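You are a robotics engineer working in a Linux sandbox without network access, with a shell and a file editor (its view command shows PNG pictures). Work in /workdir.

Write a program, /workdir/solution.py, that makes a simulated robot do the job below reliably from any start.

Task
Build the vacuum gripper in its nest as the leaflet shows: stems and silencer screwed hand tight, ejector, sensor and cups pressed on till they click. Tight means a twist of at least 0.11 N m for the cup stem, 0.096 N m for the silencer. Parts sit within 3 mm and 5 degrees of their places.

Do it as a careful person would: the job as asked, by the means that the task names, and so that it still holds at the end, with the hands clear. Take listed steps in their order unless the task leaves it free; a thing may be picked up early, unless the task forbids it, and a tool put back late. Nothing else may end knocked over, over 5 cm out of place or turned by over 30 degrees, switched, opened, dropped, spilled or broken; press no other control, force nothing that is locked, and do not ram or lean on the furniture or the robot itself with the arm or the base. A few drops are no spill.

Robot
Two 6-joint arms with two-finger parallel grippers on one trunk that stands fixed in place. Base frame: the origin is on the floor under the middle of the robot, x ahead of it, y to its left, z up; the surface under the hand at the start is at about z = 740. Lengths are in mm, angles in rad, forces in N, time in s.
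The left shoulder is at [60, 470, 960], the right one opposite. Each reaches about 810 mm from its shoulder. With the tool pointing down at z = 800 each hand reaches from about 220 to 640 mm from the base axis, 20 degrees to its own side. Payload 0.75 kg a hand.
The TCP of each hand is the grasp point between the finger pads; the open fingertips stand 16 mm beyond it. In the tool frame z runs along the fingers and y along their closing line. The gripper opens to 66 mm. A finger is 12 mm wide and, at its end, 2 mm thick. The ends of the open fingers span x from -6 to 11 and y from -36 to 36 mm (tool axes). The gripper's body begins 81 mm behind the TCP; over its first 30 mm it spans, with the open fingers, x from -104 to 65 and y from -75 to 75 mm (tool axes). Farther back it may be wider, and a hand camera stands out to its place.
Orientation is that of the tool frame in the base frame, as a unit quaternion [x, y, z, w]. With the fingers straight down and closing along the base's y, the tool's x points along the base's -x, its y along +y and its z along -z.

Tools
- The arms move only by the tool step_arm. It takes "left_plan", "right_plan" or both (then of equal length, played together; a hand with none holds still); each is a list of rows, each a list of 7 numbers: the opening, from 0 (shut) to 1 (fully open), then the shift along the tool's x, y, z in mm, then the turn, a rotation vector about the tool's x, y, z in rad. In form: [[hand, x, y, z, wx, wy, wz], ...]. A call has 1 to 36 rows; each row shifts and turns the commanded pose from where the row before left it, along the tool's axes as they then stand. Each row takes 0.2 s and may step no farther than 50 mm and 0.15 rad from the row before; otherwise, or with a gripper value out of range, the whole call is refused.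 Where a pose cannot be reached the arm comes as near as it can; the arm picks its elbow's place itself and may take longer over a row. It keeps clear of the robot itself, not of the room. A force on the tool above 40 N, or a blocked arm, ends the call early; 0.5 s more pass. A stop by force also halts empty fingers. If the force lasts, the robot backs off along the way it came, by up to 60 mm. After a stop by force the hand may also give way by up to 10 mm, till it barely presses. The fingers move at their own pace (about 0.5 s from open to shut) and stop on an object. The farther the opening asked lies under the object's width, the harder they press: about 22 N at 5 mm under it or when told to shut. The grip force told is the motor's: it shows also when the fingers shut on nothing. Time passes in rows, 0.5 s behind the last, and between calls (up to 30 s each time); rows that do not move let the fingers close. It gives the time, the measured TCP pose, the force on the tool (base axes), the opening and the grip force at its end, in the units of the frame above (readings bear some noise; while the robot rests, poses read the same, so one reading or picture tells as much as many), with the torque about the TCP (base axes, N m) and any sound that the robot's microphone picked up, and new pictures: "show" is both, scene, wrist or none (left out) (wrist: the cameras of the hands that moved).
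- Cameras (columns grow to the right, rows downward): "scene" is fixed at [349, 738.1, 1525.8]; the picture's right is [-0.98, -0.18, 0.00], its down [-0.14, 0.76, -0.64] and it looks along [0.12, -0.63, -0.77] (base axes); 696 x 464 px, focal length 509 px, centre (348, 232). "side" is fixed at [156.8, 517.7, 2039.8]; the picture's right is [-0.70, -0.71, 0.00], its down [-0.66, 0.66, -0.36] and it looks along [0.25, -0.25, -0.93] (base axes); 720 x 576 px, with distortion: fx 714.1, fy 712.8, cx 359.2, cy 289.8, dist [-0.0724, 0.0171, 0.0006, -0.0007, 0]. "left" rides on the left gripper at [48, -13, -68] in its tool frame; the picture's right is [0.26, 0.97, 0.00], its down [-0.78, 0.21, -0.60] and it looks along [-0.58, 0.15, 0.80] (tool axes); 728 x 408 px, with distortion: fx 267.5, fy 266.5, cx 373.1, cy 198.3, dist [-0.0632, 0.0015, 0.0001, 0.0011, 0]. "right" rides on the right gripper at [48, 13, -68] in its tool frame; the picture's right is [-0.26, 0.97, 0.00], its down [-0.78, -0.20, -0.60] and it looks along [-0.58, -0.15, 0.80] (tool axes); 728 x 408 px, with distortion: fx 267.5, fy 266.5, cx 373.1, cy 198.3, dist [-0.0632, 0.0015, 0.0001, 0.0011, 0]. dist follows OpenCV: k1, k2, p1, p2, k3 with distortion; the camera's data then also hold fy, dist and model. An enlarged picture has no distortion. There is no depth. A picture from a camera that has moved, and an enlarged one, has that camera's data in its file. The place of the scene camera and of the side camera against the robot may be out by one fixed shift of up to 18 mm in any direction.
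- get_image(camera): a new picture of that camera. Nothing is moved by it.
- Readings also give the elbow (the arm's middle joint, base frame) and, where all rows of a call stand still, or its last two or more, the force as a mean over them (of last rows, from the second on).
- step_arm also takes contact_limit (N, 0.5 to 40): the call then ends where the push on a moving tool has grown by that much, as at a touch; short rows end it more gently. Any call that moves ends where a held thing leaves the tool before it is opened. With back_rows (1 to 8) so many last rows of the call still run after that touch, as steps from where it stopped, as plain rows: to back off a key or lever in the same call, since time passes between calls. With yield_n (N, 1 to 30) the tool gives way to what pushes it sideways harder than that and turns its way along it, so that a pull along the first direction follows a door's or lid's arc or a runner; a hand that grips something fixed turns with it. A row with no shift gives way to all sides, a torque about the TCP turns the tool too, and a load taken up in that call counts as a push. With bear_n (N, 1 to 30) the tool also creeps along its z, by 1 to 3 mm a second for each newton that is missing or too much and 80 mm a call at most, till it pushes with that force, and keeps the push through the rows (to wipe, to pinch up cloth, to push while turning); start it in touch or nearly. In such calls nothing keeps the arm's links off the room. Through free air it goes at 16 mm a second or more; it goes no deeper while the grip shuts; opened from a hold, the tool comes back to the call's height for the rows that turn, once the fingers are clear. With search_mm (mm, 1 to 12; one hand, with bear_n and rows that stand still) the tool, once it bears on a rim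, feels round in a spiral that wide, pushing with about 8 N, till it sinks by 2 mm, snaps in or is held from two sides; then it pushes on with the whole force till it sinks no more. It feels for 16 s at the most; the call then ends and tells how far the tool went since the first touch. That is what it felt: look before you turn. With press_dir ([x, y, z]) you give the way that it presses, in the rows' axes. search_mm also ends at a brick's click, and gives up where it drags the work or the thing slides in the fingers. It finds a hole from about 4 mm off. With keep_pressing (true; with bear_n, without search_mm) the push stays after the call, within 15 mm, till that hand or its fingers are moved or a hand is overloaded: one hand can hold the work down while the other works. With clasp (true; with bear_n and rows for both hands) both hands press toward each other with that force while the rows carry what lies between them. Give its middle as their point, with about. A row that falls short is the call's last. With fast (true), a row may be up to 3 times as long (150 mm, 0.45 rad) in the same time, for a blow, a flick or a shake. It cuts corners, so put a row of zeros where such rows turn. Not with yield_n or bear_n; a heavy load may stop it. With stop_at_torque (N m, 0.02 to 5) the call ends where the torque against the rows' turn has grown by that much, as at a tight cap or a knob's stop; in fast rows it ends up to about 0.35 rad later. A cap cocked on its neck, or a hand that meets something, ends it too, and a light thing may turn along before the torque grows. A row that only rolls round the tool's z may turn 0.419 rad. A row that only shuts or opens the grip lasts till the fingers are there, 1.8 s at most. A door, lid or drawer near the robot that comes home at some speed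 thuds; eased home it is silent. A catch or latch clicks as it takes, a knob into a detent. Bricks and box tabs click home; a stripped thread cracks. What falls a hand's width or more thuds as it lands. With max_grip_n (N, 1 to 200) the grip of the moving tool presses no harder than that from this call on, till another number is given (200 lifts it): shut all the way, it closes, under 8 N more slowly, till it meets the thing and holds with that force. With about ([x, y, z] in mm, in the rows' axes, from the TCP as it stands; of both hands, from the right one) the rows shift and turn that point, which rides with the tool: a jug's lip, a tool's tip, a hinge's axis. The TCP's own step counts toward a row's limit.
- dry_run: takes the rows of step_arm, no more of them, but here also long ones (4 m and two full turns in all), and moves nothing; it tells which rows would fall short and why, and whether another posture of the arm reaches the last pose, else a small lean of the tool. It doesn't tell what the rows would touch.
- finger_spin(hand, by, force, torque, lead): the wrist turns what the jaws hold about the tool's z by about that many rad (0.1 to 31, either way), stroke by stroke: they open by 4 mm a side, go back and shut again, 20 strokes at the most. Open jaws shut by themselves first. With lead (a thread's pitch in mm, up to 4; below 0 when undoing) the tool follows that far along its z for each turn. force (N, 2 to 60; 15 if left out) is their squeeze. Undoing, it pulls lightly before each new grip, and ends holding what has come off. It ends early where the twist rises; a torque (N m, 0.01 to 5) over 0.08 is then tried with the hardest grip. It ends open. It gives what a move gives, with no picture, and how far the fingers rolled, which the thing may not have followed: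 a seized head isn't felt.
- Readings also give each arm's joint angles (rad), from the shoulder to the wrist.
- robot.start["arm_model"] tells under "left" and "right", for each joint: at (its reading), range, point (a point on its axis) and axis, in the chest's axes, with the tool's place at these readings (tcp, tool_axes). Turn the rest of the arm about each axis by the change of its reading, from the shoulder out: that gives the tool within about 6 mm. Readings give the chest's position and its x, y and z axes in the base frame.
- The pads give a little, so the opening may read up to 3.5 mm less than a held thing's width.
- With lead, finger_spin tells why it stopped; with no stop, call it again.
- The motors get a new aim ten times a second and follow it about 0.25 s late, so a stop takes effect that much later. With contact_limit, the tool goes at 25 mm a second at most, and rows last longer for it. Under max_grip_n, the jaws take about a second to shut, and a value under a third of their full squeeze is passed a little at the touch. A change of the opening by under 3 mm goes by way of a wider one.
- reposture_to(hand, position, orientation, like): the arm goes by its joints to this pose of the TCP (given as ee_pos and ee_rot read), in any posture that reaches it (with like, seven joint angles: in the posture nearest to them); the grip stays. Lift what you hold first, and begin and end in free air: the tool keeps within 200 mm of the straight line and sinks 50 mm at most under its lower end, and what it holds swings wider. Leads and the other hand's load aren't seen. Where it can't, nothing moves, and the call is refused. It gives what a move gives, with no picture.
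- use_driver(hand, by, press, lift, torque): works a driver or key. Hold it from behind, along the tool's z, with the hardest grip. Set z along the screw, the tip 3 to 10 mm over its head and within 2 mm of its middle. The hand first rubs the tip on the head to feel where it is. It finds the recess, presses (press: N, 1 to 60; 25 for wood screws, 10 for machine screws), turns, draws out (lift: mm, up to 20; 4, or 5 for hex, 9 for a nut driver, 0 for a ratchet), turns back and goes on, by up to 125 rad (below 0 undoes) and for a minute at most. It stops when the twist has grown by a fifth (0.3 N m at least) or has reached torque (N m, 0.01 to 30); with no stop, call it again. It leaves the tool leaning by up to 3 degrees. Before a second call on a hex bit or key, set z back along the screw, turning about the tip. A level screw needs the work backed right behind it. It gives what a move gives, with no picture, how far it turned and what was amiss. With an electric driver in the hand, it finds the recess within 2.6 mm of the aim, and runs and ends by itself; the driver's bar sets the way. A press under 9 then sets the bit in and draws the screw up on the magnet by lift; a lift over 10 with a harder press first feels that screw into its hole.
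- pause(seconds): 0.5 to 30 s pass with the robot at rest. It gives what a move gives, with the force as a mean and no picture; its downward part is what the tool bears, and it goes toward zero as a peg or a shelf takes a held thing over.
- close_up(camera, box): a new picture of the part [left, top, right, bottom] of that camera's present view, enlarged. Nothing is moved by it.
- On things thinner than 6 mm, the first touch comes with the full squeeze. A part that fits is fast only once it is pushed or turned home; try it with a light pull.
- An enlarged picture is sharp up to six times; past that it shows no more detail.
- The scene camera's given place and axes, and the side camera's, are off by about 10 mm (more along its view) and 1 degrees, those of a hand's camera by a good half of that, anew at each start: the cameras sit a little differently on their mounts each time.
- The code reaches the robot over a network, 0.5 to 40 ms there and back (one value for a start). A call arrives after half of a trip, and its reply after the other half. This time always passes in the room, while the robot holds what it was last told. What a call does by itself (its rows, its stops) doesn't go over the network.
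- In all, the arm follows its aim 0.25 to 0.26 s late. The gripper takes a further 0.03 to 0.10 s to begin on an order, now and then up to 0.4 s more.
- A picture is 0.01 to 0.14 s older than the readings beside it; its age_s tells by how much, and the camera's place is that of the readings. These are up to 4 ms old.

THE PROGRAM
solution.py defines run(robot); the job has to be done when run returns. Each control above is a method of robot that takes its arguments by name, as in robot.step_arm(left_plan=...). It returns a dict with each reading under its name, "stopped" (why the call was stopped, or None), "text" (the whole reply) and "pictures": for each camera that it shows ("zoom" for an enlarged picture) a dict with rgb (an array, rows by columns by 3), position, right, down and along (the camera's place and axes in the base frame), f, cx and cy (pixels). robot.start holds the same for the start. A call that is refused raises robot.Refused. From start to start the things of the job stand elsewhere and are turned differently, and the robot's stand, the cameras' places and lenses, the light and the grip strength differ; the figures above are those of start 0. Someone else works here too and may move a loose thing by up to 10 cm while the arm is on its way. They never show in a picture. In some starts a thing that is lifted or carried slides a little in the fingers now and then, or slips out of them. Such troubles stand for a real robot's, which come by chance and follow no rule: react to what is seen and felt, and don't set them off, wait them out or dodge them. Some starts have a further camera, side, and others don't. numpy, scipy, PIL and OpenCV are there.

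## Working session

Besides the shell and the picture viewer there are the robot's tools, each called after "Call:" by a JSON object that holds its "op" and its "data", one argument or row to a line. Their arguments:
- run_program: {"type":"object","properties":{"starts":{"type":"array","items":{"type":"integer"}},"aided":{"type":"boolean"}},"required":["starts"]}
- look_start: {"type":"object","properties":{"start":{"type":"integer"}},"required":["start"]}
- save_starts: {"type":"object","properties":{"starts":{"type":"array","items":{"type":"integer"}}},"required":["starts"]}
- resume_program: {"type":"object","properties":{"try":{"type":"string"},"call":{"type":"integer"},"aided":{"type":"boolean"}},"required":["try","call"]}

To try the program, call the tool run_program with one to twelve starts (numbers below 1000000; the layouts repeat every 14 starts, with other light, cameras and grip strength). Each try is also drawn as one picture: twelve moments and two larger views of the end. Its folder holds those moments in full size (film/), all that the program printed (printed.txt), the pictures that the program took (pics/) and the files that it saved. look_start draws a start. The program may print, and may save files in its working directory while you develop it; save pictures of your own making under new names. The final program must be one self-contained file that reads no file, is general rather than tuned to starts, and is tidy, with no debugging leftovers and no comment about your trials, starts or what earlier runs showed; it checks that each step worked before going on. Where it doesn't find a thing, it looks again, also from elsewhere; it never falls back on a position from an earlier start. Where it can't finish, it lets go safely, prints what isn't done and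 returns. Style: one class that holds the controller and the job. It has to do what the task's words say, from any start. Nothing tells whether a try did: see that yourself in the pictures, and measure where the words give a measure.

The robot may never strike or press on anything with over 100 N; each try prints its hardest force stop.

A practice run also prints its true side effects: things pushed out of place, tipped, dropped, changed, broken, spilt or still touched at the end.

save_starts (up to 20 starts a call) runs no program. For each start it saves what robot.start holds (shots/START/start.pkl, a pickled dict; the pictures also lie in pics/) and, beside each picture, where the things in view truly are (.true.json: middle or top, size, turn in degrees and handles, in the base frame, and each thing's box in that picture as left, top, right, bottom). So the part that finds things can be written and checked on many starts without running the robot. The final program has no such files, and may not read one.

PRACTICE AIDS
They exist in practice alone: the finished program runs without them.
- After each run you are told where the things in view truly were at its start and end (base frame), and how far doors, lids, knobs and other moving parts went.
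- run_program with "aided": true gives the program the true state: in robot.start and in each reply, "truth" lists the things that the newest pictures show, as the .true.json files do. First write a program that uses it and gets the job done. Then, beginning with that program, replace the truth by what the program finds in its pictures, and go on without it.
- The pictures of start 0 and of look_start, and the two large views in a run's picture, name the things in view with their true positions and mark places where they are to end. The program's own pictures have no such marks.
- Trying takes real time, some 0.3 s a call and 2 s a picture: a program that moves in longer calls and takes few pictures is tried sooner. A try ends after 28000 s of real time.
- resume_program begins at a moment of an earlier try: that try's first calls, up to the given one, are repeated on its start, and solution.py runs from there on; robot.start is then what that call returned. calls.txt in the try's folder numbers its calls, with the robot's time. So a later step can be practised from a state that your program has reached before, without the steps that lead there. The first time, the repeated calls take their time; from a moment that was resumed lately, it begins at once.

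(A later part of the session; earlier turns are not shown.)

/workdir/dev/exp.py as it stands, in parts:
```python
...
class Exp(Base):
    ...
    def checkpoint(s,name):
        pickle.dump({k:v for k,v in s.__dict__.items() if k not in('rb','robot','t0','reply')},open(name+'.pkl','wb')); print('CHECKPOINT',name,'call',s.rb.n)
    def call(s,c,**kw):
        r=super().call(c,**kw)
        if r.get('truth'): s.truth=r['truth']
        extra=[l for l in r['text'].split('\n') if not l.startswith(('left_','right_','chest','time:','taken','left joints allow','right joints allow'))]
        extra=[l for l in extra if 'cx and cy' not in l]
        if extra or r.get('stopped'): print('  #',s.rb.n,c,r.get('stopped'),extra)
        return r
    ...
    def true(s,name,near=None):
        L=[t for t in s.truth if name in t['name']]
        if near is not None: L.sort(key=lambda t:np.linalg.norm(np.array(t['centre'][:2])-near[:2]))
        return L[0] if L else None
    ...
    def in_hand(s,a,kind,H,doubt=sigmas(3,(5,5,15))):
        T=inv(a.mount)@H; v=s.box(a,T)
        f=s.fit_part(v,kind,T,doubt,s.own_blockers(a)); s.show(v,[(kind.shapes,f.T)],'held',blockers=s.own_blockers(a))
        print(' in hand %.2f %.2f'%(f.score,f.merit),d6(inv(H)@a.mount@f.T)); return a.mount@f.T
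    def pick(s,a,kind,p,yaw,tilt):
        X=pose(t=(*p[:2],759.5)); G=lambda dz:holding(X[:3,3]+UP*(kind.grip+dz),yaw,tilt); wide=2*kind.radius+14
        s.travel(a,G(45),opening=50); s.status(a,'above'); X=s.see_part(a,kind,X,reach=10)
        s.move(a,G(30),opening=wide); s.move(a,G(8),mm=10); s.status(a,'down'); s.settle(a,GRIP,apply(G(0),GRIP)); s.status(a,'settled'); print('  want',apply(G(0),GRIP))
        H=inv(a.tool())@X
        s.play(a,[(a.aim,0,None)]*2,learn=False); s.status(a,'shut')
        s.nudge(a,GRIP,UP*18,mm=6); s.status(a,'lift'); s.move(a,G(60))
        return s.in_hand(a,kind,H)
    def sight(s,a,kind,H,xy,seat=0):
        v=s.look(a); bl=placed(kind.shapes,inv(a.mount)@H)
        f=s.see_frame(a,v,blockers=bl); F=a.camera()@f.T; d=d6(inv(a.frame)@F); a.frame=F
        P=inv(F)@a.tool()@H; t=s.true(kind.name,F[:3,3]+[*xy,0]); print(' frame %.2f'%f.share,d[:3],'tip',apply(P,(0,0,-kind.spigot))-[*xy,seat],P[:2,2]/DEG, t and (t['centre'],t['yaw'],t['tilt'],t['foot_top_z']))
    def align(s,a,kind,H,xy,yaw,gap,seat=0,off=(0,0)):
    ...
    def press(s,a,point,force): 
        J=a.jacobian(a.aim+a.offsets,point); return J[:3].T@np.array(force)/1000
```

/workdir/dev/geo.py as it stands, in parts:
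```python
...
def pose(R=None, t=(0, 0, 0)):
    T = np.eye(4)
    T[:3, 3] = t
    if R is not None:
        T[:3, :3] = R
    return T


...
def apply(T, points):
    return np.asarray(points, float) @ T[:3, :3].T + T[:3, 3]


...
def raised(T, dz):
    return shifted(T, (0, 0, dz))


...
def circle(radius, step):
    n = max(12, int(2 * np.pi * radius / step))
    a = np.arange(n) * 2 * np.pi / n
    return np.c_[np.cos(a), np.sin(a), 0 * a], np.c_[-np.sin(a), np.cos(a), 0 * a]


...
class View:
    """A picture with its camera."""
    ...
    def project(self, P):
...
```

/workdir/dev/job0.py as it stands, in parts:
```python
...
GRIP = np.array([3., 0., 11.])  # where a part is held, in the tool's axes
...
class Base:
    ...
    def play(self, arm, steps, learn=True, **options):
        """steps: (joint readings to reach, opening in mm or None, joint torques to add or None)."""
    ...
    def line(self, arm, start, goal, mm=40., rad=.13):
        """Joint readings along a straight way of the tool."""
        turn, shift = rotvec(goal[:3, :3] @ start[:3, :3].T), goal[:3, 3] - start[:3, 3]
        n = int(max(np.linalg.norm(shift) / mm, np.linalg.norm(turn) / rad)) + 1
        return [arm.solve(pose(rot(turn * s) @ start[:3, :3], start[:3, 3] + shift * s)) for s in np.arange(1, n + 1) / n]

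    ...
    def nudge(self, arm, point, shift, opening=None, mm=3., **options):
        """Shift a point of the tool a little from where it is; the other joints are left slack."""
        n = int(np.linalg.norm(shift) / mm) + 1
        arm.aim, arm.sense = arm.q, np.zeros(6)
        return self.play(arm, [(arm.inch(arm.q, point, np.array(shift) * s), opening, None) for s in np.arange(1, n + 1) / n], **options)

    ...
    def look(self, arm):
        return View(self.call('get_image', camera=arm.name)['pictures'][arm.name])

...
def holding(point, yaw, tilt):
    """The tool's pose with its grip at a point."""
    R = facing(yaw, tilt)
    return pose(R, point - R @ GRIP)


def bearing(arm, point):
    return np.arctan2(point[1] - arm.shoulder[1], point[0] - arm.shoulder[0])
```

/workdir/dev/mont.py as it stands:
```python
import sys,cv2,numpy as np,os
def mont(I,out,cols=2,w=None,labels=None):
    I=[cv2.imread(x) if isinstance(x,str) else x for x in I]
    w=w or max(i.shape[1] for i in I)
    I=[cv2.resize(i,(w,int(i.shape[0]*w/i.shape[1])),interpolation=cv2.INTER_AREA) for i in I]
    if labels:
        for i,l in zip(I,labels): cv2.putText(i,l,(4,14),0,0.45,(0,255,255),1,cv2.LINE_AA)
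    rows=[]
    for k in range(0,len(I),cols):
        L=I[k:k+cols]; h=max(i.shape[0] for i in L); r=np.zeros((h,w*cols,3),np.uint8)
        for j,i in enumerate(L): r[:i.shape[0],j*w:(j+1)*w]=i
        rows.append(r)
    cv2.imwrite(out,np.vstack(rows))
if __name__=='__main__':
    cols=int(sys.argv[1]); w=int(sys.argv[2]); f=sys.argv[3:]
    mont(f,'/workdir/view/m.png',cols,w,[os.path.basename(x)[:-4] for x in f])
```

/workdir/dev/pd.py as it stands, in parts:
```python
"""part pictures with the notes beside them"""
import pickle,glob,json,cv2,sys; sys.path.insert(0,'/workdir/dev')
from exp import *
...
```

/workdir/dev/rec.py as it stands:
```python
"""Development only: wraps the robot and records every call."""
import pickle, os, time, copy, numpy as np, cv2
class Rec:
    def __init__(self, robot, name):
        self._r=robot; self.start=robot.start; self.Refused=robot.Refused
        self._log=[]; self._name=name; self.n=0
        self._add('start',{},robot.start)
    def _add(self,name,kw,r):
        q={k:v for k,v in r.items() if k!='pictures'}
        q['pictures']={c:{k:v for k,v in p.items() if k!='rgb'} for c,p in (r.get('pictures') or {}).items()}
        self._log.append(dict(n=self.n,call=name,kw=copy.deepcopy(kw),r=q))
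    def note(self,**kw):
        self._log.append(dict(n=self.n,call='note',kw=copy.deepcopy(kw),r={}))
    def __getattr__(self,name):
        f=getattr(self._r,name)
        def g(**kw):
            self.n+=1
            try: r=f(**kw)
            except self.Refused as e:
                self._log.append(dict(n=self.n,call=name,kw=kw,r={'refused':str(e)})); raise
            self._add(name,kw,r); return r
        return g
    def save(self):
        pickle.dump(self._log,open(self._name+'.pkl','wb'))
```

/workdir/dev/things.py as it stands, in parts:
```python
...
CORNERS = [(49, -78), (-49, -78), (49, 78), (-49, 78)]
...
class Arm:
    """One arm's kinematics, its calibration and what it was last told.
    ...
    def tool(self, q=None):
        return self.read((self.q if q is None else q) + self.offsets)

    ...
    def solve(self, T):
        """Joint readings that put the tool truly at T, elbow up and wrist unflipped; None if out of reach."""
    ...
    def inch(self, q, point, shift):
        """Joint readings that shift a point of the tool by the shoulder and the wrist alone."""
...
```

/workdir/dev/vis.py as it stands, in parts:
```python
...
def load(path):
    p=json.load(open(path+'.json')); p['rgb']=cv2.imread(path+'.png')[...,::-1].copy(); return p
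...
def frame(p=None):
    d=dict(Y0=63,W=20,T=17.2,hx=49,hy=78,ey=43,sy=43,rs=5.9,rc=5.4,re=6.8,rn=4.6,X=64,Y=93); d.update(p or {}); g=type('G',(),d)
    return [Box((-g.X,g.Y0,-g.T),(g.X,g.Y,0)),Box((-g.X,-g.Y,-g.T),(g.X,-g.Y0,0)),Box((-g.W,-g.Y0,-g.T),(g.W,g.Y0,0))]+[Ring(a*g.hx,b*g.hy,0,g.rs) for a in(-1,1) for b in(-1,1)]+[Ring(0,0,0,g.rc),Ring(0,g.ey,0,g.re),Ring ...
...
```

Call:
{"op": "run_program", "data": {
  "starts": [0],
  "aided": true
}}

```text
start 0: the program ran to its end; ended at 10 s after 6 calls; force stops 0; side effects: none; picture: runs/018_start0/film.png
truly, at the start (base frame, mm): silencer middle [539.0, 382.0, 770.0], turned -95.0 degrees; ejector cartridge middle [544.0, 436.0, 764.0], turned -95.0 degrees; vacuum sensor middle [535.0, 329.0, 766.0], turned -95.0 degrees; cup stem middle [414.0, 479.0, 771.0], turned -101.0 degrees; cup stem middle [404.0, 432.0, 771.0], turned -101.0 degrees; cup stem middle [395.0, 385.0, 771.0], turned -101.0 degrees; cup stem middle [385.0, 337.0, 771.0], turned -101.0 degrees; suction cup middle [479.0, -10.0, 773.0], turned -76.0 degrees; suction cup middle [495.0, -74.0, 773.0], turned -76.0 degrees; suction cup middle [510.0, -138.0, 773.0], turned -76.0 degrees; suction cup middle [526.0, -202.0, 773.0], turned -76.0 degrees; cup holder middle [502.0, -106.0, 752.0], turned -76.0 degrees; gripper frame middle [524.0, 150.0, 771.0], turned -90.0 degrees; stem holder middle [399.0, 408.0, 749.0], turned -101.0 degrees; fittings holder middle [539.0, 382.0, 749.0], turned -95.0 degrees
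truly, at the end (base frame, mm): silencer middle [539.0, 382.0, 770.0], turned -95.0 degrees; ejector cartridge middle [544.0, 436.0, 764.0], turned -95.0 degrees; vacuum sensor middle [535.0, 329.0, 766.0], turned -95.0 degrees; cup stem middle [414.0, 479.0, 771.0], turned -101.0 degrees; cup stem middle [404.0, 432.0, 771.0], turned -101.0 degrees; cup stem middle [395.0, 385.0, 771.0], turned -101.0 degrees; cup stem middle [385.0, 337.0, 771.0], turned -101.0 degrees; suction cup middle [479.0, -10.0, 773.0], turned -76.0 degrees; suction cup middle [495.0, -74.0, 773.0], turned -76.0 degrees; suction cup middle [510.0, -138.0, 773.0], turned -76.0 degrees; suction cup middle [526.0, -202.0, 773.0], turned -76.0 degrees; fittings holder middle [539.0, 382.0, 749.0], turned -95.0 degrees; stem holder middle [399.0, 408.0, 749.0], turned -101.0 degrees; cup holder middle [502.0, -106.0, 752.0], turned -76.0 degrees; gripper frame middle [524.0, 150.0, 771.0], turned -90.0 degrees; leaflet middle [768.0, 229.0, 873.0], turned -108.0 degrees
11.76978325843811
```

```bash
cd /workdir; cat > /tmp/h.py <<'EOF'
import sys; sys.path.insert(0,'/workdir/dev')
from exp import *
from mont import mont
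I=[]
for k in range(2):
    p,T,w=pickle.load(open(f'/workdir/runs/018_start0/hand{k}.pkl','rb')); v=View(p)
    im=np.clip((v.rgb/255)**.55*255,0,255).astype(np.uint8)[...,::-1].copy()
    # rectify on the plane through the tool axis
    s=3.; a,b=np.meshgrid(np.arange(-200,40,1/s),np.arange(-130,130,1/s))
    P=np.stack([b,0*b,a] if k==0 else [0*b,b,a],-1)
    u=v.project(apply(inv(v.place)@T,P)).astype(np.float32)
    o=cv2.remap(im,u[...,0],u[...,1],cv2.INTER_CUBIC)
    for z in range(-200,40,20): cv2.line(o,(int((z+200)*s),0),(int((z+200)*s),8),(0,255,255)); cv2.putText(o,str(z),(int((z+200)*s)-10,20),0,.35,(0,0,255))
    for x in range(-120,130,20): cv2.line(o,(0,int((x+130)*s)),(8,int((x+130)*s)),(0,255,255)); cv2.putText(o,str(x),(10,int((x+130)*s)+4),0,.35,(0,0,255))
    I.append(o)
mont(I,'/workdir/view/m.png',2)
EOF
python3 /tmp/h.py
```

```text
(no output)
```

View /workdir/view/m.png

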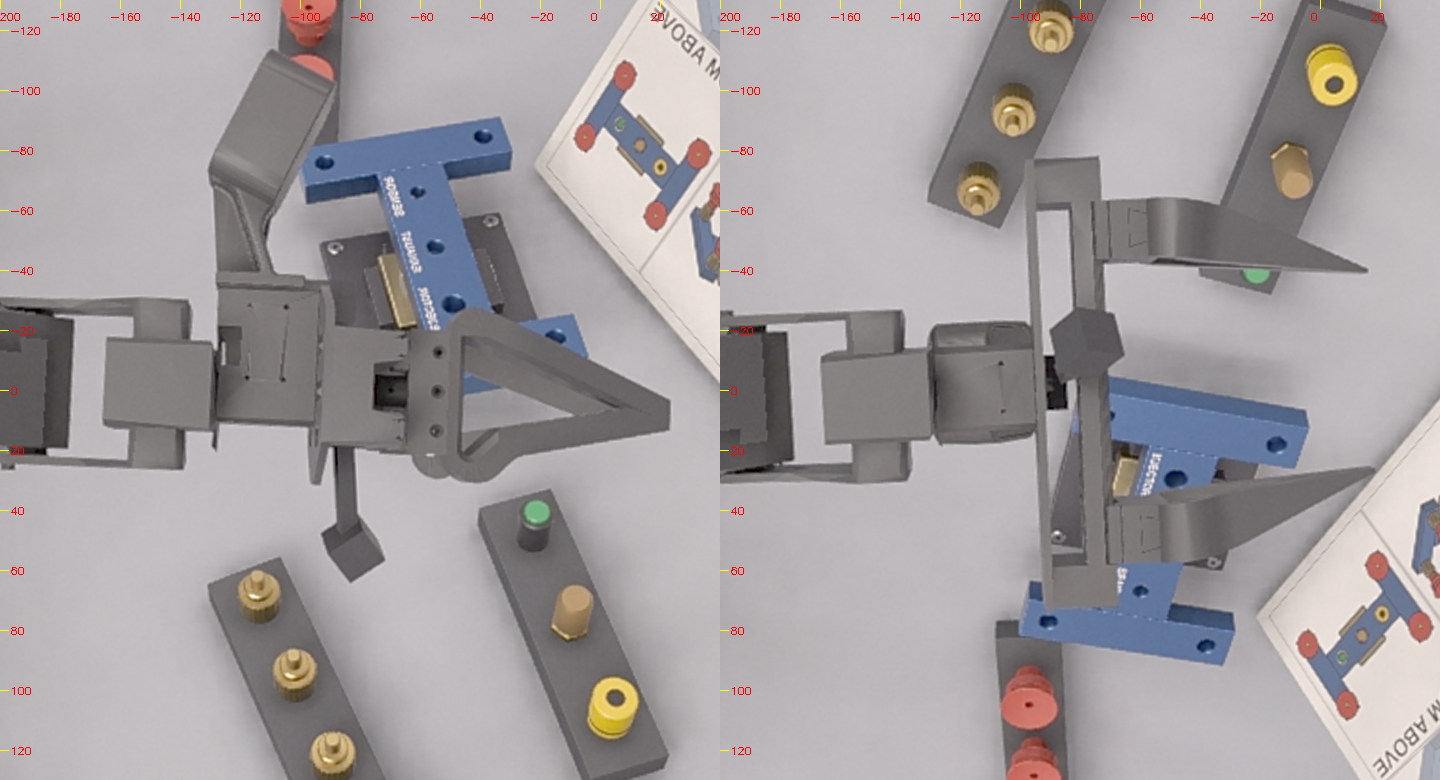

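```bash
cd /workdir; cat > /tmp/l.py <<'EOF'
import json,glob,numpy as np,cv2
I=[]
for i in range(14):
    T={}
    for f in glob.glob(f'shots/{i}/pics/*.true.json'):
        for t in json.load(open(f))['things']: T[(t['name'],tuple(t['centre']))]=t
    im=np.full((400,300,3),255,np.uint8); P=lambda p:(int((p[0]-250)*.45),int((560-p[1])*.45))
    for t in T.values():
        c=np.array(t['centre']); a=np.radians(t['yaw']); R=np.array([[np.cos(a),-np.sin(a)],[np.sin(a),np.cos(a)]]); s=np.array(t['size'][:2])/2
        cv2.polylines(im,[np.array([P(c[:2]+R@(s*k)) for k in([1,1],[1,-1],[-1,-1],[-1,1])])],True,(0,0,255) if 'leaf' in t['name'] else (0,0,0))
    cv2.circle(im,P((60,470)),int(580*.45),(255,0,0)); cv2.circle(im,P((60,-470)),int(580*.45),(0,160,0)); cv2.putText(im,str(i),(5,15),0,.5,(0,0,0)); I.append(im)
    print(i,[(t['name'][:7],t['centre'][:2],t['yaw'],t['size'] if 'leaf' in t['name'] else '') for t in T.values() if t['name'] in('leaflet','gripper frame') or 'holder' in t['name'] or t['name'] not in('silencer','ejector cartridge','vacuum sensor','cup stem','suction cup')])
cv2.imwrite('view/m.png',np.vstack([np.hstack(I[:5]),np.hstack(I[5:10]),np.hstack(I[10:]+[I[0]*0])]))
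EOF
python3 /tmp/l.py
```

```text
0 [('cup hol', [502.0, -106.0], -76.0, ''), ('gripper', [524.0, 150.0], -90.0, ''), ('stem ho', [399.0, 408.0], -101.0, ''), ('fitting', [539.0, 382.0], -95.0, '')]
1 [('stem ho', [465.0, 397.0], -82.0, ''), ('cup hol', [566.0, -128.0], -107.0, ''), ('gripper', [524.0, 150.0], -90.0, ''), ('fitting', [630.0, 419.0], -104.0, ''), ('leaflet', [753.0, 99.0], -87.0, [420.0, 193.0, 265.0])]
2 [('stem ho', [411.0, 372.0], -109.0, ''), ('gripper', [524.0, 150.0], -90.0, ''), ('cup hol', [582.0, -147.0], -74.0, ''), ('fitting', [584.0, 340.0], -113.0, '')]
3 [('stem ho', [413.0, 425.0], -64.0, ''), ('fitting', [550.0, 431.0], -74.0, ''), ('gripper', [524.0, 150.0], -90.0, '')]
4 [('cup hol', [407.0, -54.0], -70.0, ''), ('stem ho', [480.0, 401.0], -59.0, ''), ('gripper', [574.0, 150.0], -90.0, ''), ('fitting', [624.0, 415.0], -90.0, '')]
5 [('stem ho', [421.0, 420.0], -56.0, ''), ('gripper', [524.0, 150.0], -90.0, ''), ('fitting', [563.0, 366.0], -88.0, ''), ('cup hol', [576.0, -98.0], -83.0, '')]
6 [('stem ho', [420.0, 364.0], -98.0, ''), ('fitting', [518.0, 382.0], -76.0, ''), ('gripper', [524.0, 150.0], -90.0, ''), ('cup hol', [556.0, -166.0], -75.0, ''), ('leaflet', [777.0, 263.0], -82.0, [420.0, 193.0, 265.0])]
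7 [('cup hol', [444.0, -152.0], -73.0, ''), ('stem ho', [398.0, 243.0], -56.0, ''), ('gripper', [574.0, 100.0], -90.0, ''), ('fitting', [556.0, 320.0], -115.0, '')]
8 [('cup hol', [484.0, -134.0], -103.0, ''), ('stem ho', [479.0, 373.0], -103.0, ''), ('gripper', [574.0, 150.0], -90.0, ''), ('fitting', [596.0, 383.0], -89.0, '')]
9 [('cup hol', [433.0, -139.0], -79.0, ''), ('gripper', [524.0, 150.0], -90.0, ''), ('stem ho', [407.0, 370.0], -100.0, ''), ('fitting', [512.0, 382.0], -76.0, '')]
10 [('cup hol', [409.0, -2.0], -89.0, ''), ('stem ho', [398.0, 323.0], -78.0, ''), ('gripper', [574.0, 150.0], -90.0, '')]
11 [('cup hol', [394.0, -89.0], -72.0, ''), ('gripper', [524.0, 200.0], -90.0, ''), ('stem ho', [472.0, 419.0], -78.0, '')]
12 [('cup hol', [543.0, -129.0], -82.0, ''), ('stem ho', [359.0, 408.0], -104.0, ''), ('gripper', [524.0, 150.0], -90.0, ''), ('fitting', [529.0, 343.0], -90.0, ''), ('leaflet', [753.0, 83.0], -82.0, [420.0, 193.0, 265.0])]
13 [('stem ho', [464.0, 389.0], -83.0, ''), ('gripper', [524.0, 150.0], -90.0, ''), ('cup hol', [540.0, -157.0], -64.0, ''), ('fitting', [584.0, 427.0], -97.0, '')]
```

View /workdir/view/m.png

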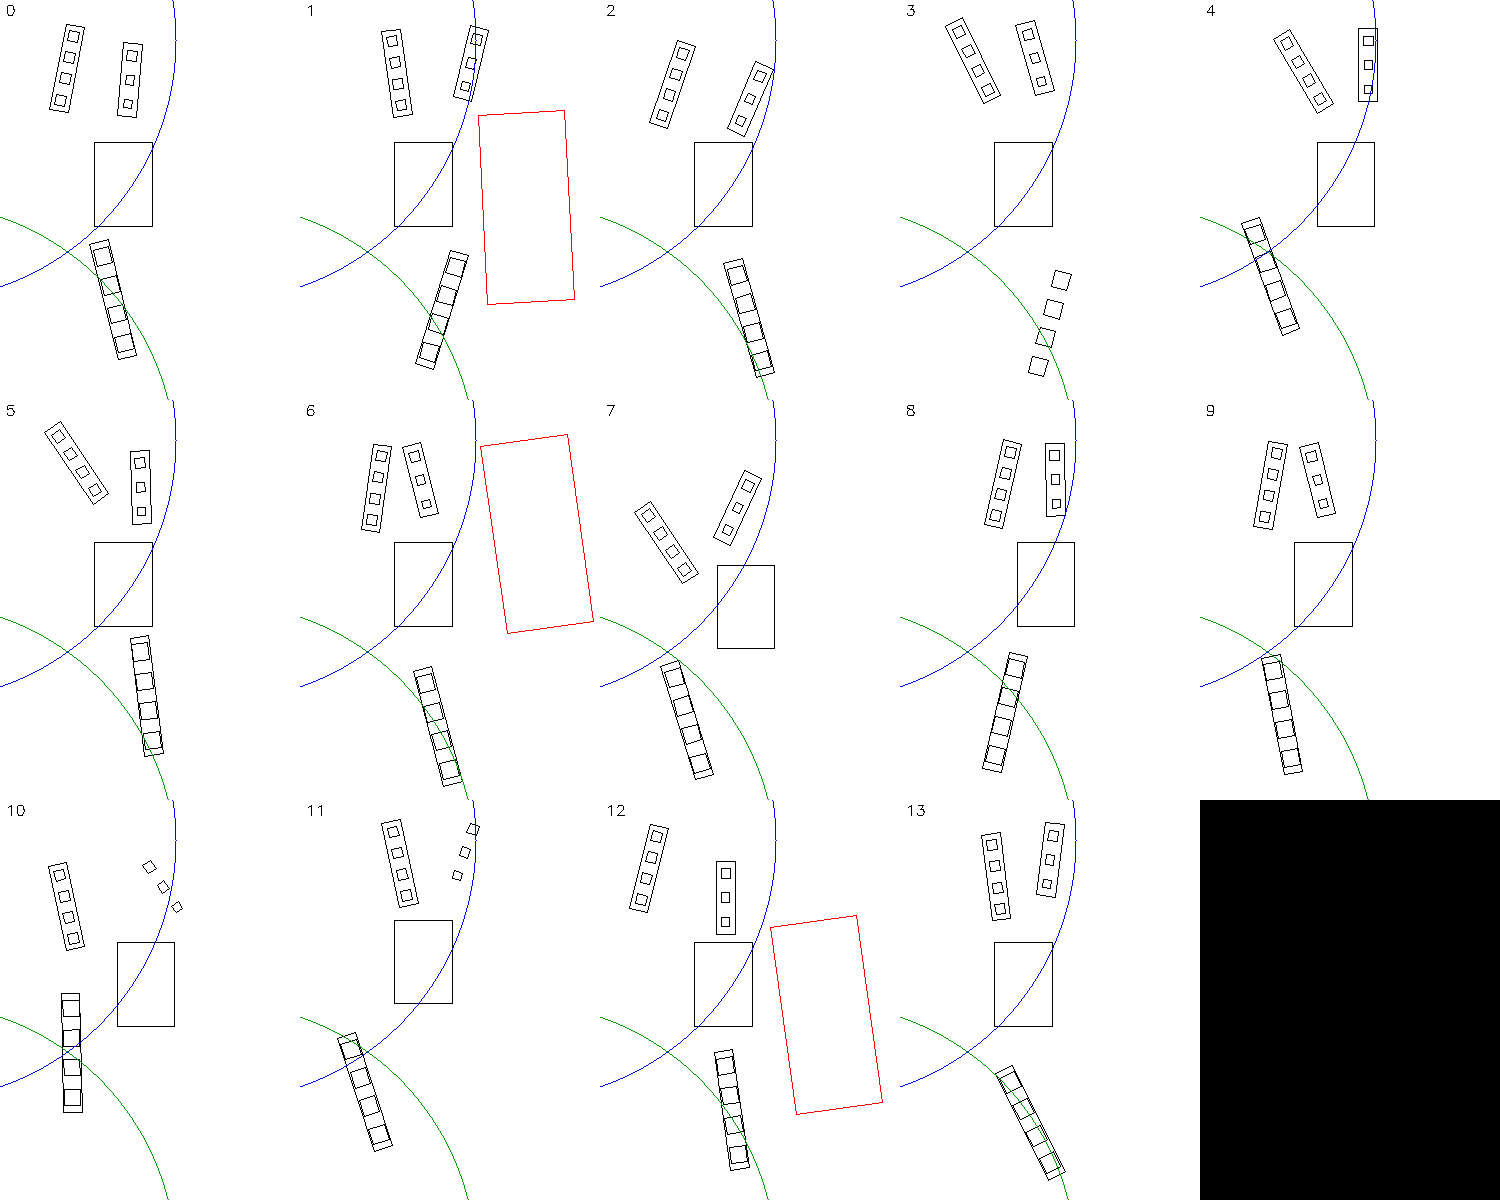

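```bash
cd /workdir; cat > dev/plan0.py <<'EOF'
from job0 import *

def cloud(corners, step):
    """Points along all the lines between the corners."""
    C=np.array(corners,float); hull=ConvexHull(C); out=[]
    for s in hull.simplices:
        for i,j in((0,1),(1,2),(0,2)):
            p,q=C[s[i]],C[s[j]]; n=int(np.linalg.norm(q-p)/step)+2
            out.append(np.linspace(p,q,n))
    P=np.vstack(out); return P[np.unique(np.rint(P/step*1.5),axis=0,return_index=True)[1]]
def boxc(xs,ys,zs): return [(x,y,z) for x in xs for y in ys for z in zs]
FINGER=np.vstack([cloud([(8,0,16),(-2,0,16),(8,2,16),(-2,2,16)]+boxc((-16,16),(4,20),(-25,)),4),
                  cloud(boxc((-16,16),(4,20),(-25,))+boxc((-26,27),(5,26),(-44,-68)),6)])
BODY=np.vstack([cloud(boxc((-22,31),(-75,75),(-68,-96)),10),cloud(boxc((-110,-35),(-22,22),(-86,-130)),10),cloud(boxc((-35,25),(-30,30),(-96,-211)),15)])
CUBE=cloud(boxc((-9,9),(-9,9),(-19,0)),4)
def hand(arm,width):
    F=FINGER+[0,width/2,0]
    return np.vstack([F,F*[1,-1,1],BODY,apply(arm.drawn_mount,CUBE)])
def clearance(P,frame,posts):
    """posts: x,y,radius,top"""
    L=apply(inv(frame),P)
    c=np.maximum(np.maximum(abs(L[:,0])-64,abs(L[:,1])-93),L[:,2]).min()
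    c=min(c,(frame[0,3]+105+.5*(P[:,2]-740)-P[:,0]).min())
    for x,y,r,top in posts: c=min(c,np.maximum(np.hypot(P[:,0]-x,P[:,1]-y)-r,P[:,2]-top).min())
    return c
def easy(arm,q,elbow=.5):
    return q is not None and q[2]>elbow and q[4]>.3 and abs(q[3])<2.6 and (q>arm.limits[:,0]+.05).all() and (q<arm.limits[:,1]-.05).all()
if __name__=='__main__':
    import pickle,time
    a=Arm('left',pickle.load(open('/workdir/shots/0/start.pkl','rb'))); print(a.limits, len(hand(a,30)))
    for c in((524,150),(574,150),(574,100),(624,150)):
        F=pose(t=(*c,794)); posts=[(c[0],c[1],10.4,824),(c[0],c[1]+43,11,818),(c[0],c[1]-43,9,823)]
        for xy in CORNERS:
            p=apply(F,(*xy,12)); b=bearing(a,p); print(c,xy,'d %.0f'%np.hypot(*(p-a.shoulder)[:2]),end=': ')
            for tilt in range(0,60,5):
                ok=[]
                for y in range(-100,101,4):
                    T=holding(p,b+y*DEG,tilt*DEG)
                    if easy(a,a.solve(T)) and easy(a,a.solve(raised(T,8))) and clearance(apply(T,hand(a,30)),F,posts)>3: ok.append(y)
                if ok:
                    runs=np.split(ok,np.where(np.diff(ok)>4)[0]+1); r=max(runs,key=len); print('%d[%d,%d]'%(tilt,r[0],r[-1]),end=' ')
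            print(); posts+= [(p[0],p[1],11,812),(p[0],p[1],4,827),(p[0],p[1],7.5,818)]
EOF
cd dev; time python3 plan0.py
```

```text
[[-3.05433  3.05433]
 [-1.81514  1.22173]
 [ 0.03491  3.10669]
 [-3.05433  3.05433]
 [-1.8326   2.19911]
 [-3.05433  3.05433]] 989
(524, 150) (49, -78) d 649: 20[-36,36] 25[-48,48] 30[-52,52] 35[-56,56] 40[-60,60] 45[-60,-52] 50[-60,-52] 55[-60,-56] 
(524, 150) (-49, -78) d 575: 0[-100,100] 5[-100,100] 10[-100,100] 15[-100,100] 20[-100,100] 25[-100,100] 30[-96,96] 35[-92,-8] 40[-92,-20] 45[20,88] 50[16,84] 55[12,84] 
(524, 150) (49, 78) d 567: 0[-100,100] 5[-100,100] 10[-100,100] 15[-100,100] 20[-100,100] 25[-100,100] 30[-100,100] 35[-96,-12] 40[-92,-20] 45[-92,-20] 50[-88,-16] 55[-80,-12] 
(524, 150) (-49, 78) d 480: 0[-100,100] 5[-100,100] 10[-100,100] 15[-100,100] 20[-100,100] 25[-100,100] 30[-100,-16] 35[-100,-24] 40[-100,-24] 45[-100,-16] 50[-100,-12] 55[-100,-16] 
(574, 150) (49, -78) d 689: 30[-24,24] 35[-32,32] 40[-40,40] 45[-16,16] 
(574, 150) (-49, -78) d 612: 10[-56,56] 15[-68,68] 20[-72,72] 25[-76,76] 30[-76,76] 35[-76,76] 40[-76,-12] 45[20,72] 50[20,72] 55[16,72] 
(574, 150) (49, 78) d 613: 10[-56,56] 15[-68,68] 20[-72,72] 25[-72,72] 30[-76,76] 35[-76,76] 40[-76,-12] 45[-72,-20] 50[-72,-20] 55[-72,-16] 
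(574, 150) (-49, 78) d 524: 0[-100,100] 5[-100,100] 10[-100,100] 15[-100,100] 20[-100,100] 25[-100,100] 30[-100,100] 35[-100,-20] 40[-100,-20] 45[-100,-20] 50[-100,-12] 55[-100,-12] 
(574, 100) (49, -78) d 719: 40[-16,16] 45[-12,20] 50[8,8] 
(574, 100) (-49, -78) d 645: 15[-12,12] 20[-40,40] 25[-52,52] 30[-56,56] 35[-60,60] 40[-60,60] 45[16,60] 50[20,60] 55[16,60] 
(574, 100) (49, 78) d 634: 15[-40,40] 20[-52,52] 25[-60,60] 30[-64,64] 35[-64,64] 40[-64,-8] 45[-64,-16] 50[-64,-20] 55[-64,-16] 
(574, 100) (-49, 78) d 549: 0[-100,100] 5[-100,100] 10[-100,100] 15[-100,100] 20[-100,100] 25[-100,100] 30[-100,100] 35[-100,-16] 40[-100,-20] 45[-100,-20] 50[-96,-16] 55[-92,-12] 
(624, 150) (49, -78) d 731: 45[-16,12] 50[-8,4] 
(624, 150) (-49, -78) d 651: 20[-36,36] 25[-48,48] 30[-52,52] 35[-56,56] 40[-56,56] 45[16,60] 50[20,60] 55[16,60] 
(624, 150) (49, 78) d 659: 20[-24,24] 25[-40,40] 30[-48,48] 35[-52,52] 40[-56,56] 45[-56,-12] 50[-56,-16] 55[-56,-16] 
(624, 150) (-49, 78) d 569: 0[-100,100] 5[-100,100] 10[-100,100] 15[-100,100] 20[-100,100] 25[-100,100] 30[-100,100] 35[-96,-12] 40[-92,-20] 45[-92,-20] 50[-88,-16] 55[-84,-12] 
real	0m11.965s
user	0m9.608s
sys	0m0.235s
```

```bash
cd /workdir; sed -i "s/extra=\[l for l in extra if 'cx and cy' not in l\]/extra=[l for l in extra if 'cx and cy' not in l and not l.startswith('stops so far')]/" dev/exp.py; cat > solution.py <<'EOF'
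import sys; sys.path.insert(0,'/workdir/dev')
from exp import *
from plan0 import easy
def run(robot):
  try:
    e=Exp(robot,'/workdir/runs/017_start0/ejector_done.pkl'); a=e.left
    def T0(name,k=0): return np.array([t for t in e.T0 if name in t['name']][k]['centre'])+[-7,-4,0]
    def tell(tag,name,z0,near):
        e.look(a); t=e.true(name,near); r=e.reply
        print(tag,'#%d t=%.0f'%(e.rb.n,r['time']),'z %.1f'%(a.tool()[2,3]-z0),'dq',((a.q-a.aim)*1e3).round(0),'w',a.width,a.squeeze,'F',r['left_ft_force'],t and (t['centre'],t['yaw'],t['tilt'],t['foot_top_z']))
    kind,xy=SENSOR,(0,-43); p=T0(kind.name)
    H=e.pick(a,kind,p,bearing(a,p),15*DEG); e.checkpoint(kind.name+'_picked')
    hole=apply(a.frame,(*xy,0))
    tip=e.align(a,kind,H,xy,bearing(a,hole),3); e.H=H; e.tip=tip; e.checkpoint(kind.name+'_aligned')
    z0=a.tool()[2,3]
    for k in range(3):
        e.nudge(a,tip,-UP*3,learn=False); tell('down',kind.name,z0,hole)
    for F in (3,6,10,14,18,22):
        q=a.inch(a.q,tip,-UP*1.); a.aim=a.q; a.sense=np.zeros(6)
        r=e.play(a,[(q,None,e.press(a,apply(a.tool(),tip),(0,0,-F)))]*2,learn=False); tell('press %d'%F,kind.name,z0,hole)
        if 'snap' in r['text']: break
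    e.play(a,[(a.q,None,None)]*2,learn=False); e.play(a,[(a.aim,2*kind.radius+12,None)]*2,learn=False); e.nudge(a,GRIP,UP*40,mm=10); tell('up',kind.name,z0,hole)
    e.checkpoint(kind.name+'_done')
    kind,xy=STEM,(49,-78); p=T0('cup stem',3); print(p); STEM.grip=11
    for y in range(-90,91,15):
        q=a.solve(holding(p,bearing(a,p)+y*DEG,30*DEG)); print(y,q)
    H=e.pick(a,kind,p,bearing(a,p)+20*DEG,30*DEG); e.H=H; e.checkpoint('stem_picked')
    hole=apply(a.frame,(*xy,0))
    tip=e.align(a,kind,H,xy,bearing(a,hole)+20*DEG,3); e.H=H; e.tip=tip; e.checkpoint('stem_aligned')
    z0=a.tool()[2,3]
    for k in range(4):
        e.nudge(a,tip,-UP*2.5,learn=False); tell('down',kind.name,z0,hole)
    e.sight(a,kind,H,xy); e.H=e.in_hand(a,kind,H);  e.sight(a,kind,e.H,xy)
    e.checkpoint('stem_down')
  finally: e.rb.save(); print(time.time()-e.t0)
EOF
```

```text
(no output)
```

Call:
{"op": "resume_program", "data": {
  "try": "017_start0",
  "call": 183,
  "aided": true
}}

```text
start 0: the program ran to its end; ended at 219 s after 66 calls; force stops 1, the hardest at 43 N; side effects: vg stem3 is still touched; picture: runs/019_start0/film.png
truly, at the start (base frame, mm): silencer middle [539.0, 382.0, 770.0], turned -95.0 degrees; ejector cartridge middle [544.0, 436.0, 764.0], turned -95.0 degrees; vacuum sensor middle [535.0, 329.0, 766.0], turned -95.0 degrees; cup stem middle [414.0, 479.0, 771.0], turned -101.0 degrees; cup stem middle [404.0, 432.0, 771.0], turned -101.0 degrees; cup stem middle [395.0, 385.0, 771.0], turned -101.0 degrees; cup stem middle [385.0, 337.0, 771.0], turned -101.0 degrees; suction cup middle [479.0, -10.0, 773.0], turned -76.0 degrees; suction cup middle [495.0, -74.0, 773.0], turned -76.0 degrees; suction cup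 middle [510.0, -138.0, 773.0], turned -76.0 degrees; suction cup middle [526.0, -202.0, 773.0], turned -76.0 degrees; cup holder middle [502.0, -106.0, 752.0], turned -76.0 degrees; gripper frame middle [524.0, 150.0, 771.0], turned -90.0 degrees; stem holder middle [399.0, 408.0, 749.0], turned -101.0 degrees; fittings holder middle [539.0, 382.0, 749.0], turned -95.0 degrees
truly, at the end (base frame, mm): silencer middle [524.0, 148.0, 807.0], turned -135.0 degrees; ejector cartridge middle [524.0, 191.0, 802.0], turned -123.0 degrees; vacuum sensor middle [525.0, 105.0, 801.0], turned -120.0 degrees; cup stem middle [414.0, 479.0, 771.0], turned -102.0 degrees; cup stem middle [404.0, 432.0, 771.0], turned -102.0 degrees; cup stem middle [394.0, 385.0, 771.0], turned -102.0 degrees; cup stem middle [573.0, 70.0, 809.0], turned -111.0 degrees; suction cup middle [479.0, -10.0, 773.0], turned -76.0 degrees; suction cup middle [495.0, -74.0, 773.0], turned -76.0 degrees; suction cup middle [510.0, -138.0, 773.0], turned -76.0 degrees; suction cup middle [526.0, -202.0, 773.0], turned -76.0 degrees; gripper frame middle [524.0, 149.0, 772.0], turned -90.0 degrees; cup holder middle [502.0, -106.0, 752.0], turned -76.0 degrees; leaflet middle [768.0, 229.0, 873.0], turned -108.0 degrees; fittings holder middle [540.0, 383.0, 749.0], turned -95.0 degrees; stem holder middle [399.0, 409.0, 749.0], turned -102.0 degrees
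.33  2.37 -1.26  0.43  2.24]
60 [ 0.7   0.37  2.27 -1.02  0.58  2.27]
75 [ 0.71  0.42  2.17 -0.84  0.72  2.34]
90 [ 0.7   0.47  2.06 -0.69  0.85  2.42]
above #38 t=198 grip [377.44 332.43 815.52] dq [ 4.9  0.1  0.7 -7.1  4.  14.2] w 49.8 0.0 F [0.5, -0.7, 1.9] [0.14, 0.03, 0.11]
 see 0.78 3.00 [-0.52 -0.15  0.46  0.02  0.08  0.38]
down #41 t=202 grip [376.51 332.46 778.5 ] dq [ 3.4  0.8 -0.5 19.3  0.9 -7.5] w 35.7 0.0 F [0.2, 0.4, 2.2] [-0.12, 0.1, -0.02]
settled #42 t=203 grip [377.43 333.41 770.77] dq [ 0.4  0.7 -0.5 11.6  2.  -6.7] w 35.7 0.1 F [-0.5, 0.8, 3.8] [-0.11, 0.18, 0.01]
  want [377.48 332.85 770.96]
shut #43 t=204 grip [377.13 333.34 770.35] dq [  1.7   1.9  -2.1  27.9   1.9 -28.5] w 21.0 22.0 F [-2.8, 1.5, 2.9] [0.0, -0.01, -0.01]
lift #44 t=205 grip [377.37 331.7  789.07] dq [-0.3 -2.2 -0.6 -6.5 -6.6 18.9] w 21.0 22.2 F [3.3, -1.2, -3.1] [-0.13, 0.09, -0.04]
 in hand 0.77 3.63 [ 0.45  0.89  1.47  2.35 -0.55 -0.01]
CHECKPOINT stem_picked call 46
 frame 0.51 [ 0.35  0.45 -0.09] tip [-1.38 -2.4   9.76] [-0.37 -0.26] ([571.0, 69.0, 823.0], -111.0, 0, [802.0, 843.0])
hover #51 t=213 grip [562.65  65.02 817.16] dq [-0.3  0.4 -0.1  4.5 -3.1 -0.6] w 21.0 21.9 F [5.9, -6.2, -2.7] [0.1, 0.01, 0.04]
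 frame 0.58 [-0.27  0.12  1.25] tip [ 0.09 -1.04  1.41] [-0.42 -0.89] ([572.0, 71.0, 816.0], -111.0, 1, [795.0, 837.0])
hover #54 t=215 grip [562.52  66.48 818.07] dq [ 0.1  1.  -0.  -2.   1.5 -0.5] w 21.0 22.5 F [0.7, -0.9, -3.5] [-0.06, -0.02, 0.02]
 frame 0.63 [ 0.18 -0.   -0.19] tip [-0.5   0.42  2.74] [-0.2  -1.07] ([572.0, 72.0, 817.0], -111.0, 1, [796.0, 838.0])
CHECKPOINT stem_aligned call 55
down #57 t=216 z -1.7 dq [ 0. -1.  1. -3. -7.  0.] w 21.0 21.7 F [-2.2, 0.6, 2.3] ([573.0, 71.0, 815.0], -111.0, 1, [794.0, 836.0])
down #59 t=216 z -6.4 dq [-1.  4. -2.  3.  2.  8.] w 21.1 22.3 F [-4.3, 3.9, 1.1] ([573.0, 71.0, 810.0], -111.0, 0, [790.0, 831.0])
down #61 t=217 z -7.4 dq [ 2. -1. -1. -4. -2.  0.] w 21.0 22.0 F [-3.6, 3.5, 4.6] ([573.0, 70.0, 810.0], -111.0, 1, [789.0, 830.0])
down #63 t=218 z -8.2 dq [ 1. -2. -2.  1.  1. -0.] w 21.0 21.8 F [-9.4, 9.8, 5.8] ([573.0, 70.0, 809.0], -111.0, 2, [788.0, 830.0])
 frame 0.61 [ 0.21 -1.49  0.63] tip [ 0.86 -0.62 -3.94] [-0.56  0.68] ([573.0, 70.0, 809.0], -111.0, 2, [788.0, 830.0])
 in hand 0.75 3.31 [-0.25  0.24  0.09  1.08  0.73 -0.03]
 frame 0.62 [ 0.03 -0.1   0.3 ] tip [ 0.38 -0.2  -3.68] [-0.01 -0.16] ([573.0, 70.0, 809.0], -111.0, 2, [788.0, 830.0])
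CHECKPOINT stem_down call 66
83.40028977394104
```

```bash
cd /workdir; cut -c1-220 runs/019_start0/printed.txt | head -48
```

```text
above #1 t=168 grip [528.92 324.65 814.92] dq [ 1.8  7.  -6.9 -6.7  2.9  5.5] w 49.8 0.0 F [1.2, 0.1, 2.6] [0.11, 0.13, -0.04]
 see 0.83 2.94 [-1.06 -1.45  0.59 -0.09  0.02 -0.22]
down #4 t=171 grip [526.3 324.2 778.8] dq [  2.5   2.2   0.4 -15.    1.1  16.7] w 31.7 0.0 F [1.6, -0.4, 1.9] [0.0, 0.2, 0.05]
settled #7 t=174 grip [528.26 324.22 771.94] dq [  0.6   1.5  -1.3 -11.8  -3.8  11.5] w 31.7 0.0 F [5.3, -1.8, -3.4] [0.06, 0.17, 0.01]
  want [526.94 323.55 772.09]
shut #8 t=175 grip [528.35 324.23 772.16] dq [  0.8   1.   -1.3 -13.   -3.9  15.1] w 16.6 21.6 F [4.2, -1.5, 0.7] [-0.06, -0.04, 0.02]
lift #9 t=176 grip [527.96 325.07 789.06] dq [ 0.6  1.6  1.4 -8.2 -0.8  5.6] w 16.6 22.4 F [2.9, -0.1, -5.6] [-0.08, -0.17, 0.01]
 in hand 0.89 3.56 [ 0.65  0.95  0.96  0.37 -0.03 -0.  ]
CHECKPOINT sensor_picked call 11
 frame 0.81 [ 0.17 -0.4  -0.89] tip [-2.49 -2.6  11.31] [ 0.13 -0.06] ([521.0, 104.0, 822.0], -119.0, 0, [803.0, 840.0])
hover #16 t=183 grip [514.69 100.66 819.84] dq [-0.2  1.7 -2.1 -1.6  4.4 -0.2] w 16.6 22.8 F [0.0, -0.3, -4.1] [-0.08, -0.19, -0.04]
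 frame 0.85 [0.16 0.31 1.82] tip [-0.45  0.4   0.58] [-0.29 -1.37] ([523.0, 107.0, 813.0], -119.0, 1, [794.0, 831.0])
hover #20 t=186 grip [515.02 100.04 822.04] dq [ 0.   1.1 -1.5  1.1  1.2 -2.2] w 16.6 22.6 F [1.2, -2.0, -3.2] [-0.08, -0.18, -0.03]
 frame 0.84 [-0.77 -0.2  -0.35] tip [0.65 0.01 3.16] [-0.46 -1.37] ([524.0, 106.0, 815.0], -120.0, 1, [796.0, 834.0])
CHECKPOINT sensor_aligned call 21
down #23 t=187 z -4.2 dq [ 0.  2. -0.  0. -3. -0.] w 16.6 22.3 F [-6.9, 6.8, 1.9] ([524.0, 106.0, 811.0], -120.0, 3, [792.0, 830.0])
down #25 t=188 z -7.5 dq [-0.  2. -4.  0.  3. -0.] w 16.6 21.7 F [-7.8, 6.4, 5.8] ([524.0, 106.0, 808.0], -120.0, 3, [789.0, 827.0])
down #27 t=188 z -8.4 dq [ 0. -3. -1.  0.  3.  0.] w 16.6 22.4 F [-8.4, 7.4, 7.2] ([524.0, 106.0, 807.0], -120.0, 3, [788.0, 826.0])
press 3 #29 t=189 z -9.0 dq [-0.  2. -5. -0.  5.  0.] w 16.6 22.0 F [-3.7, 4.6, 8.9] ([524.0, 106.0, 806.0], -120.0, 3, [787.0, 825.0])
press 6 #31 t=190 z -12.2 dq [ 0.  5. -2.  1. -0.  0.] w 16.6 21.9 F [-4.5, 3.1, 8.1] ([524.0, 106.0, 803.0], -120.0, 3, [784.0, 822.0])
  # 32 step_arm None ['heard: snap']
press 10 #33 t=191 z -13.7 dq [ 1.  1. -1. -1. -2.  1.] w 16.6 22.2 F [-2.9, 2.4, 14.1] ([524.0, 105.0, 801.0], -120.0, 3, [782.0, 821.0])
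up #37 t=195 z 20.5 dq [-1. 10. -7. -1. 10. -2.] w 30.7 0.0 F [3.9, -4.0, -3.9] ([524.0, 106.0, 802.0], -120.0, 1, [783.0, 820.0])
CHECKPOINT sensor_done call 37
[378. 333. 771.]
-90 [ 0.12  0.47  2.06  0.64  0.85 -2.29]
-75 [ 0.11  0.42  2.17  0.79  0.72 -2.2 ]
-60 [ 0.11  0.37  2.27  0.97  0.58 -2.14]
-45 [ 0.15  0.33  2.37  1.21  0.43 -2.11]
-30 [ 0.21  0.3   2.44  1.55  0.29 -2.15]
-15 [ 0.3   0.27  2.49  2.1   0.17 -2.39]
0 [ 0.41  0.26  2.51 -3.17  0.11  3.21]
15 [ 0.51  0.27  2.49 -2.15  0.17  2.52]
30 [ 0.6   0.3   2.44 -1.6   0.29  2.29]
45 [ 0.67  0.33  2.37 -1.26  0.43  2.24]
60 [ 0.7   0.37  2.27 -1.02  0.58  2.27]
75 [ 0.71  0.42  2.17 -0.84  0.72  2.34]
90 [ 0.7   0.47  2.06 -0.69  0.85  2.42]
above #38 t=198 grip [377.44 332.43 815.52] dq [ 4.9  0.1  0.7 -7.1  4.  14.2] w 49.8 0.0 F [0.5, -0.7, 1.9] [0.14, 0.03, 0.11]
 see 0.78 3.00 [-0.52 -0.15  0.46  0.02  0.08  0.38]
down #41 t=202 grip [376.51 332.46 778.5 ] dq [ 3.4  0.8 -0.5 19.3  0.9 -7.5] w 35.7 0.0 F [0.2, 0.4, 2.2] [-0.12, 0.1, -0.02]
settled #42 t=203 grip [377.43 333.41 770.77] dq [ 0.4  0.7 -0.5 11.6  2.  -6.7] w 35.7 0.1 F [-0.5, 0.8, 3.8] [-0.11, 0.18, 0.01]
  want [377.48 332.85 770.96]
shut #43 t=204 grip [377.13 333.34 770.35] dq [  1.7   1.9  -2.1  27.9   1.9 -28.5] w 21.0 22.0 F [-2.8, 1.5, 2.9] [0.0, -0.01, -0.01]
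lift #44 t=205 grip [377.37 331.7  789.07] dq [-0.3 -2.2 -0.6 -6.5 -6.6 18.9] w 21.0 22.2 F [3.3, -1.2, -3.1] [-0.13, 0.09, -0.04]
 in hand 0.77 3.63 [ 0.45  0.89  1.47  2.35 -0.55 -0.01]
CHECKPOINT stem_picked call 46
 frame 0.51 [ 0.35  0.45 -0.09] tip [-1.38 -2.4   9.76] [-0.37 -0.26] ([571.0, 69.0, 823.0], -111.0, 0, [802.0, 843.0])
```

```bash
cd /workdir; cat > /tmp/tr.py <<'EOF'
import pickle,sys
L=pickle.load(open(f'/workdir/runs/{sys.argv[1]}/log.pkl','rb'))
for e in L:
    T=e['r'].get('truth')
    if T and e['n']>=int(sys.argv[2]): print(e['n'],e['call'],[(t['name'][:7],t['centre'],t['yaw'],t['tilt'],t['foot_top_z']) for t in T if any(k in t['name'] for k in sys.argv[3:])])
EOF
python3 /tmp/tr.py 019_start0 48 frame silencer; ls runs/019_start0/pics | tail -12; ls runs/019_start0/film
```

```text
48 get_image [('silence', [524.0, 150.0, 806.0], -135.0, 0, [787.0, 824.0]), ('gripper', [524.0, 150.0, 771.0], -90.0, 0, [748.0, 794.0])]
49 step_arm [('silence', [524.0, 150.0, 806.0], -135.0, 0, [787.0, 824.0]), ('gripper', [524.0, 150.0, 771.0], -90.0, 0, [748.0, 794.0])]
50 step_arm [('silence', [524.0, 150.0, 806.0], -135.0, 0, [787.0, 824.0]), ('gripper', [524.0, 150.0, 771.0], -90.0, 0, [748.0, 794.0])]
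51 step_arm [('silence', [524.0, 150.0, 806.0], -135.0, 0, [787.0, 824.0]), ('gripper', [524.0, 150.0, 771.0], -90.0, 0, [748.0, 794.0])]
52 get_image [('silence', [524.0, 150.0, 806.0], -135.0, 0, [787.0, 824.0]), ('gripper', [524.0, 150.0, 771.0], -90.0, 0, [748.0, 794.0])]
53 step_arm [('silence', [524.0, 150.0, 806.0], -135.0, 0, [787.0, 824.0]), ('gripper', [524.0, 150.0, 771.0], -90.0, 0, [748.0, 794.0])]
54 step_arm [('silence', [524.0, 150.0, 806.0], -135.0, 0, [787.0, 824.0]), ('gripper', [524.0, 150.0, 771.0], -90.0, 0, [748.0, 794.0])]
55 get_image [('silence', [524.0, 150.0, 806.0], -135.0, 0, [787.0, 824.0]), ('gripper', [524.0, 150.0, 771.0], -90.0, 0, [748.0, 794.0])]
56 step_arm [('silence', [524.0, 150.0, 806.0], -135.0, 0, [787.0, 824.0]), ('gripper', [524.0, 150.0, 771.0], -90.0, 0, [748.0, 794.0])]
57 get_image [('silence', [524.0, 150.0, 806.0], -135.0, 0, [787.0, 824.0]), ('gripper', [524.0, 150.0, 771.0], -90.0, 0, [748.0, 794.0])]
58 step_arm [('silence', [524.0, 149.0, 806.0], -135.0, 0, [787.0, 824.0]), ('gripper', [524.0, 150.0, 771.0], -90.0, 0, [748.0, 795.0])]
59 get_image [('silence', [524.0, 149.0, 806.0], -135.0, 0, [787.0, 824.0]), ('gripper', [524.0, 150.0, 771.0], -90.0, 0, [748.0, 795.0])]
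60 step_arm [('silence', [524.0, 148.0, 806.0], -135.0, 1, [787.0, 825.0]), ('gripper', [524.0, 149.0, 772.0], -90.0, 1, [747.0, 796.0])]
61 get_image [('silence', [524.0, 148.0, 806.0], -135.0, 1, [787.0, 825.0]), ('gripper', [524.0, 149.0, 772.0], -90.0, 1, [747.0, 797.0])]
62 step_arm [('silence', [524.0, 148.0, 806.0], -135.0, 2, [788.0, 825.0]), ('gripper', [524.0, 149.0, 772.0], -90.0, 2, [746.0, 798.0])]
63 get_image [('silence', [524.0, 148.0, 806.0], -135.0, 2, [788.0, 825.0]), ('gripper', [524.0, 149.0, 772.0], -90.0, 2, [746.0, 798.0])]
64 get_image [('silence', [524.0, 148.0, 806.0], -135.0, 2, [788.0, 825.0]), ('gripper', [524.0, 149.0, 772.0], -90.0, 2, [746.0, 798.0])]
65 close_up [('silence', [524.0, 148.0, 807.0], -135.0, 2, [788.0, 825.0]), ('gripper', [524.0, 149.0, 772.0], -90.0, 2, [746.0, 798.0])]
66 get_image [('silence', [524.0, 148.0, 807.0], -135.0, 2, [788.0, 826.0]), ('gripper', [524.0, 149.0, 772.0], -90.0, 2, [746.0, 798.0])]
278_left.json
278_left.png
280_left.json
280_left.png
282_left.json
282_left.png
283_left.json
283_left.png
284_zoom.json
284_zoom.png
285_left.json
285_left.png
00_131s.png
01_139s.png
02_147s.png
03_155s.png
04_164s.png
05_173s.png
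06_173s.png
07_183s.png
08_192s.png
09_203s.png
10_214s.png
11_219s.png
```

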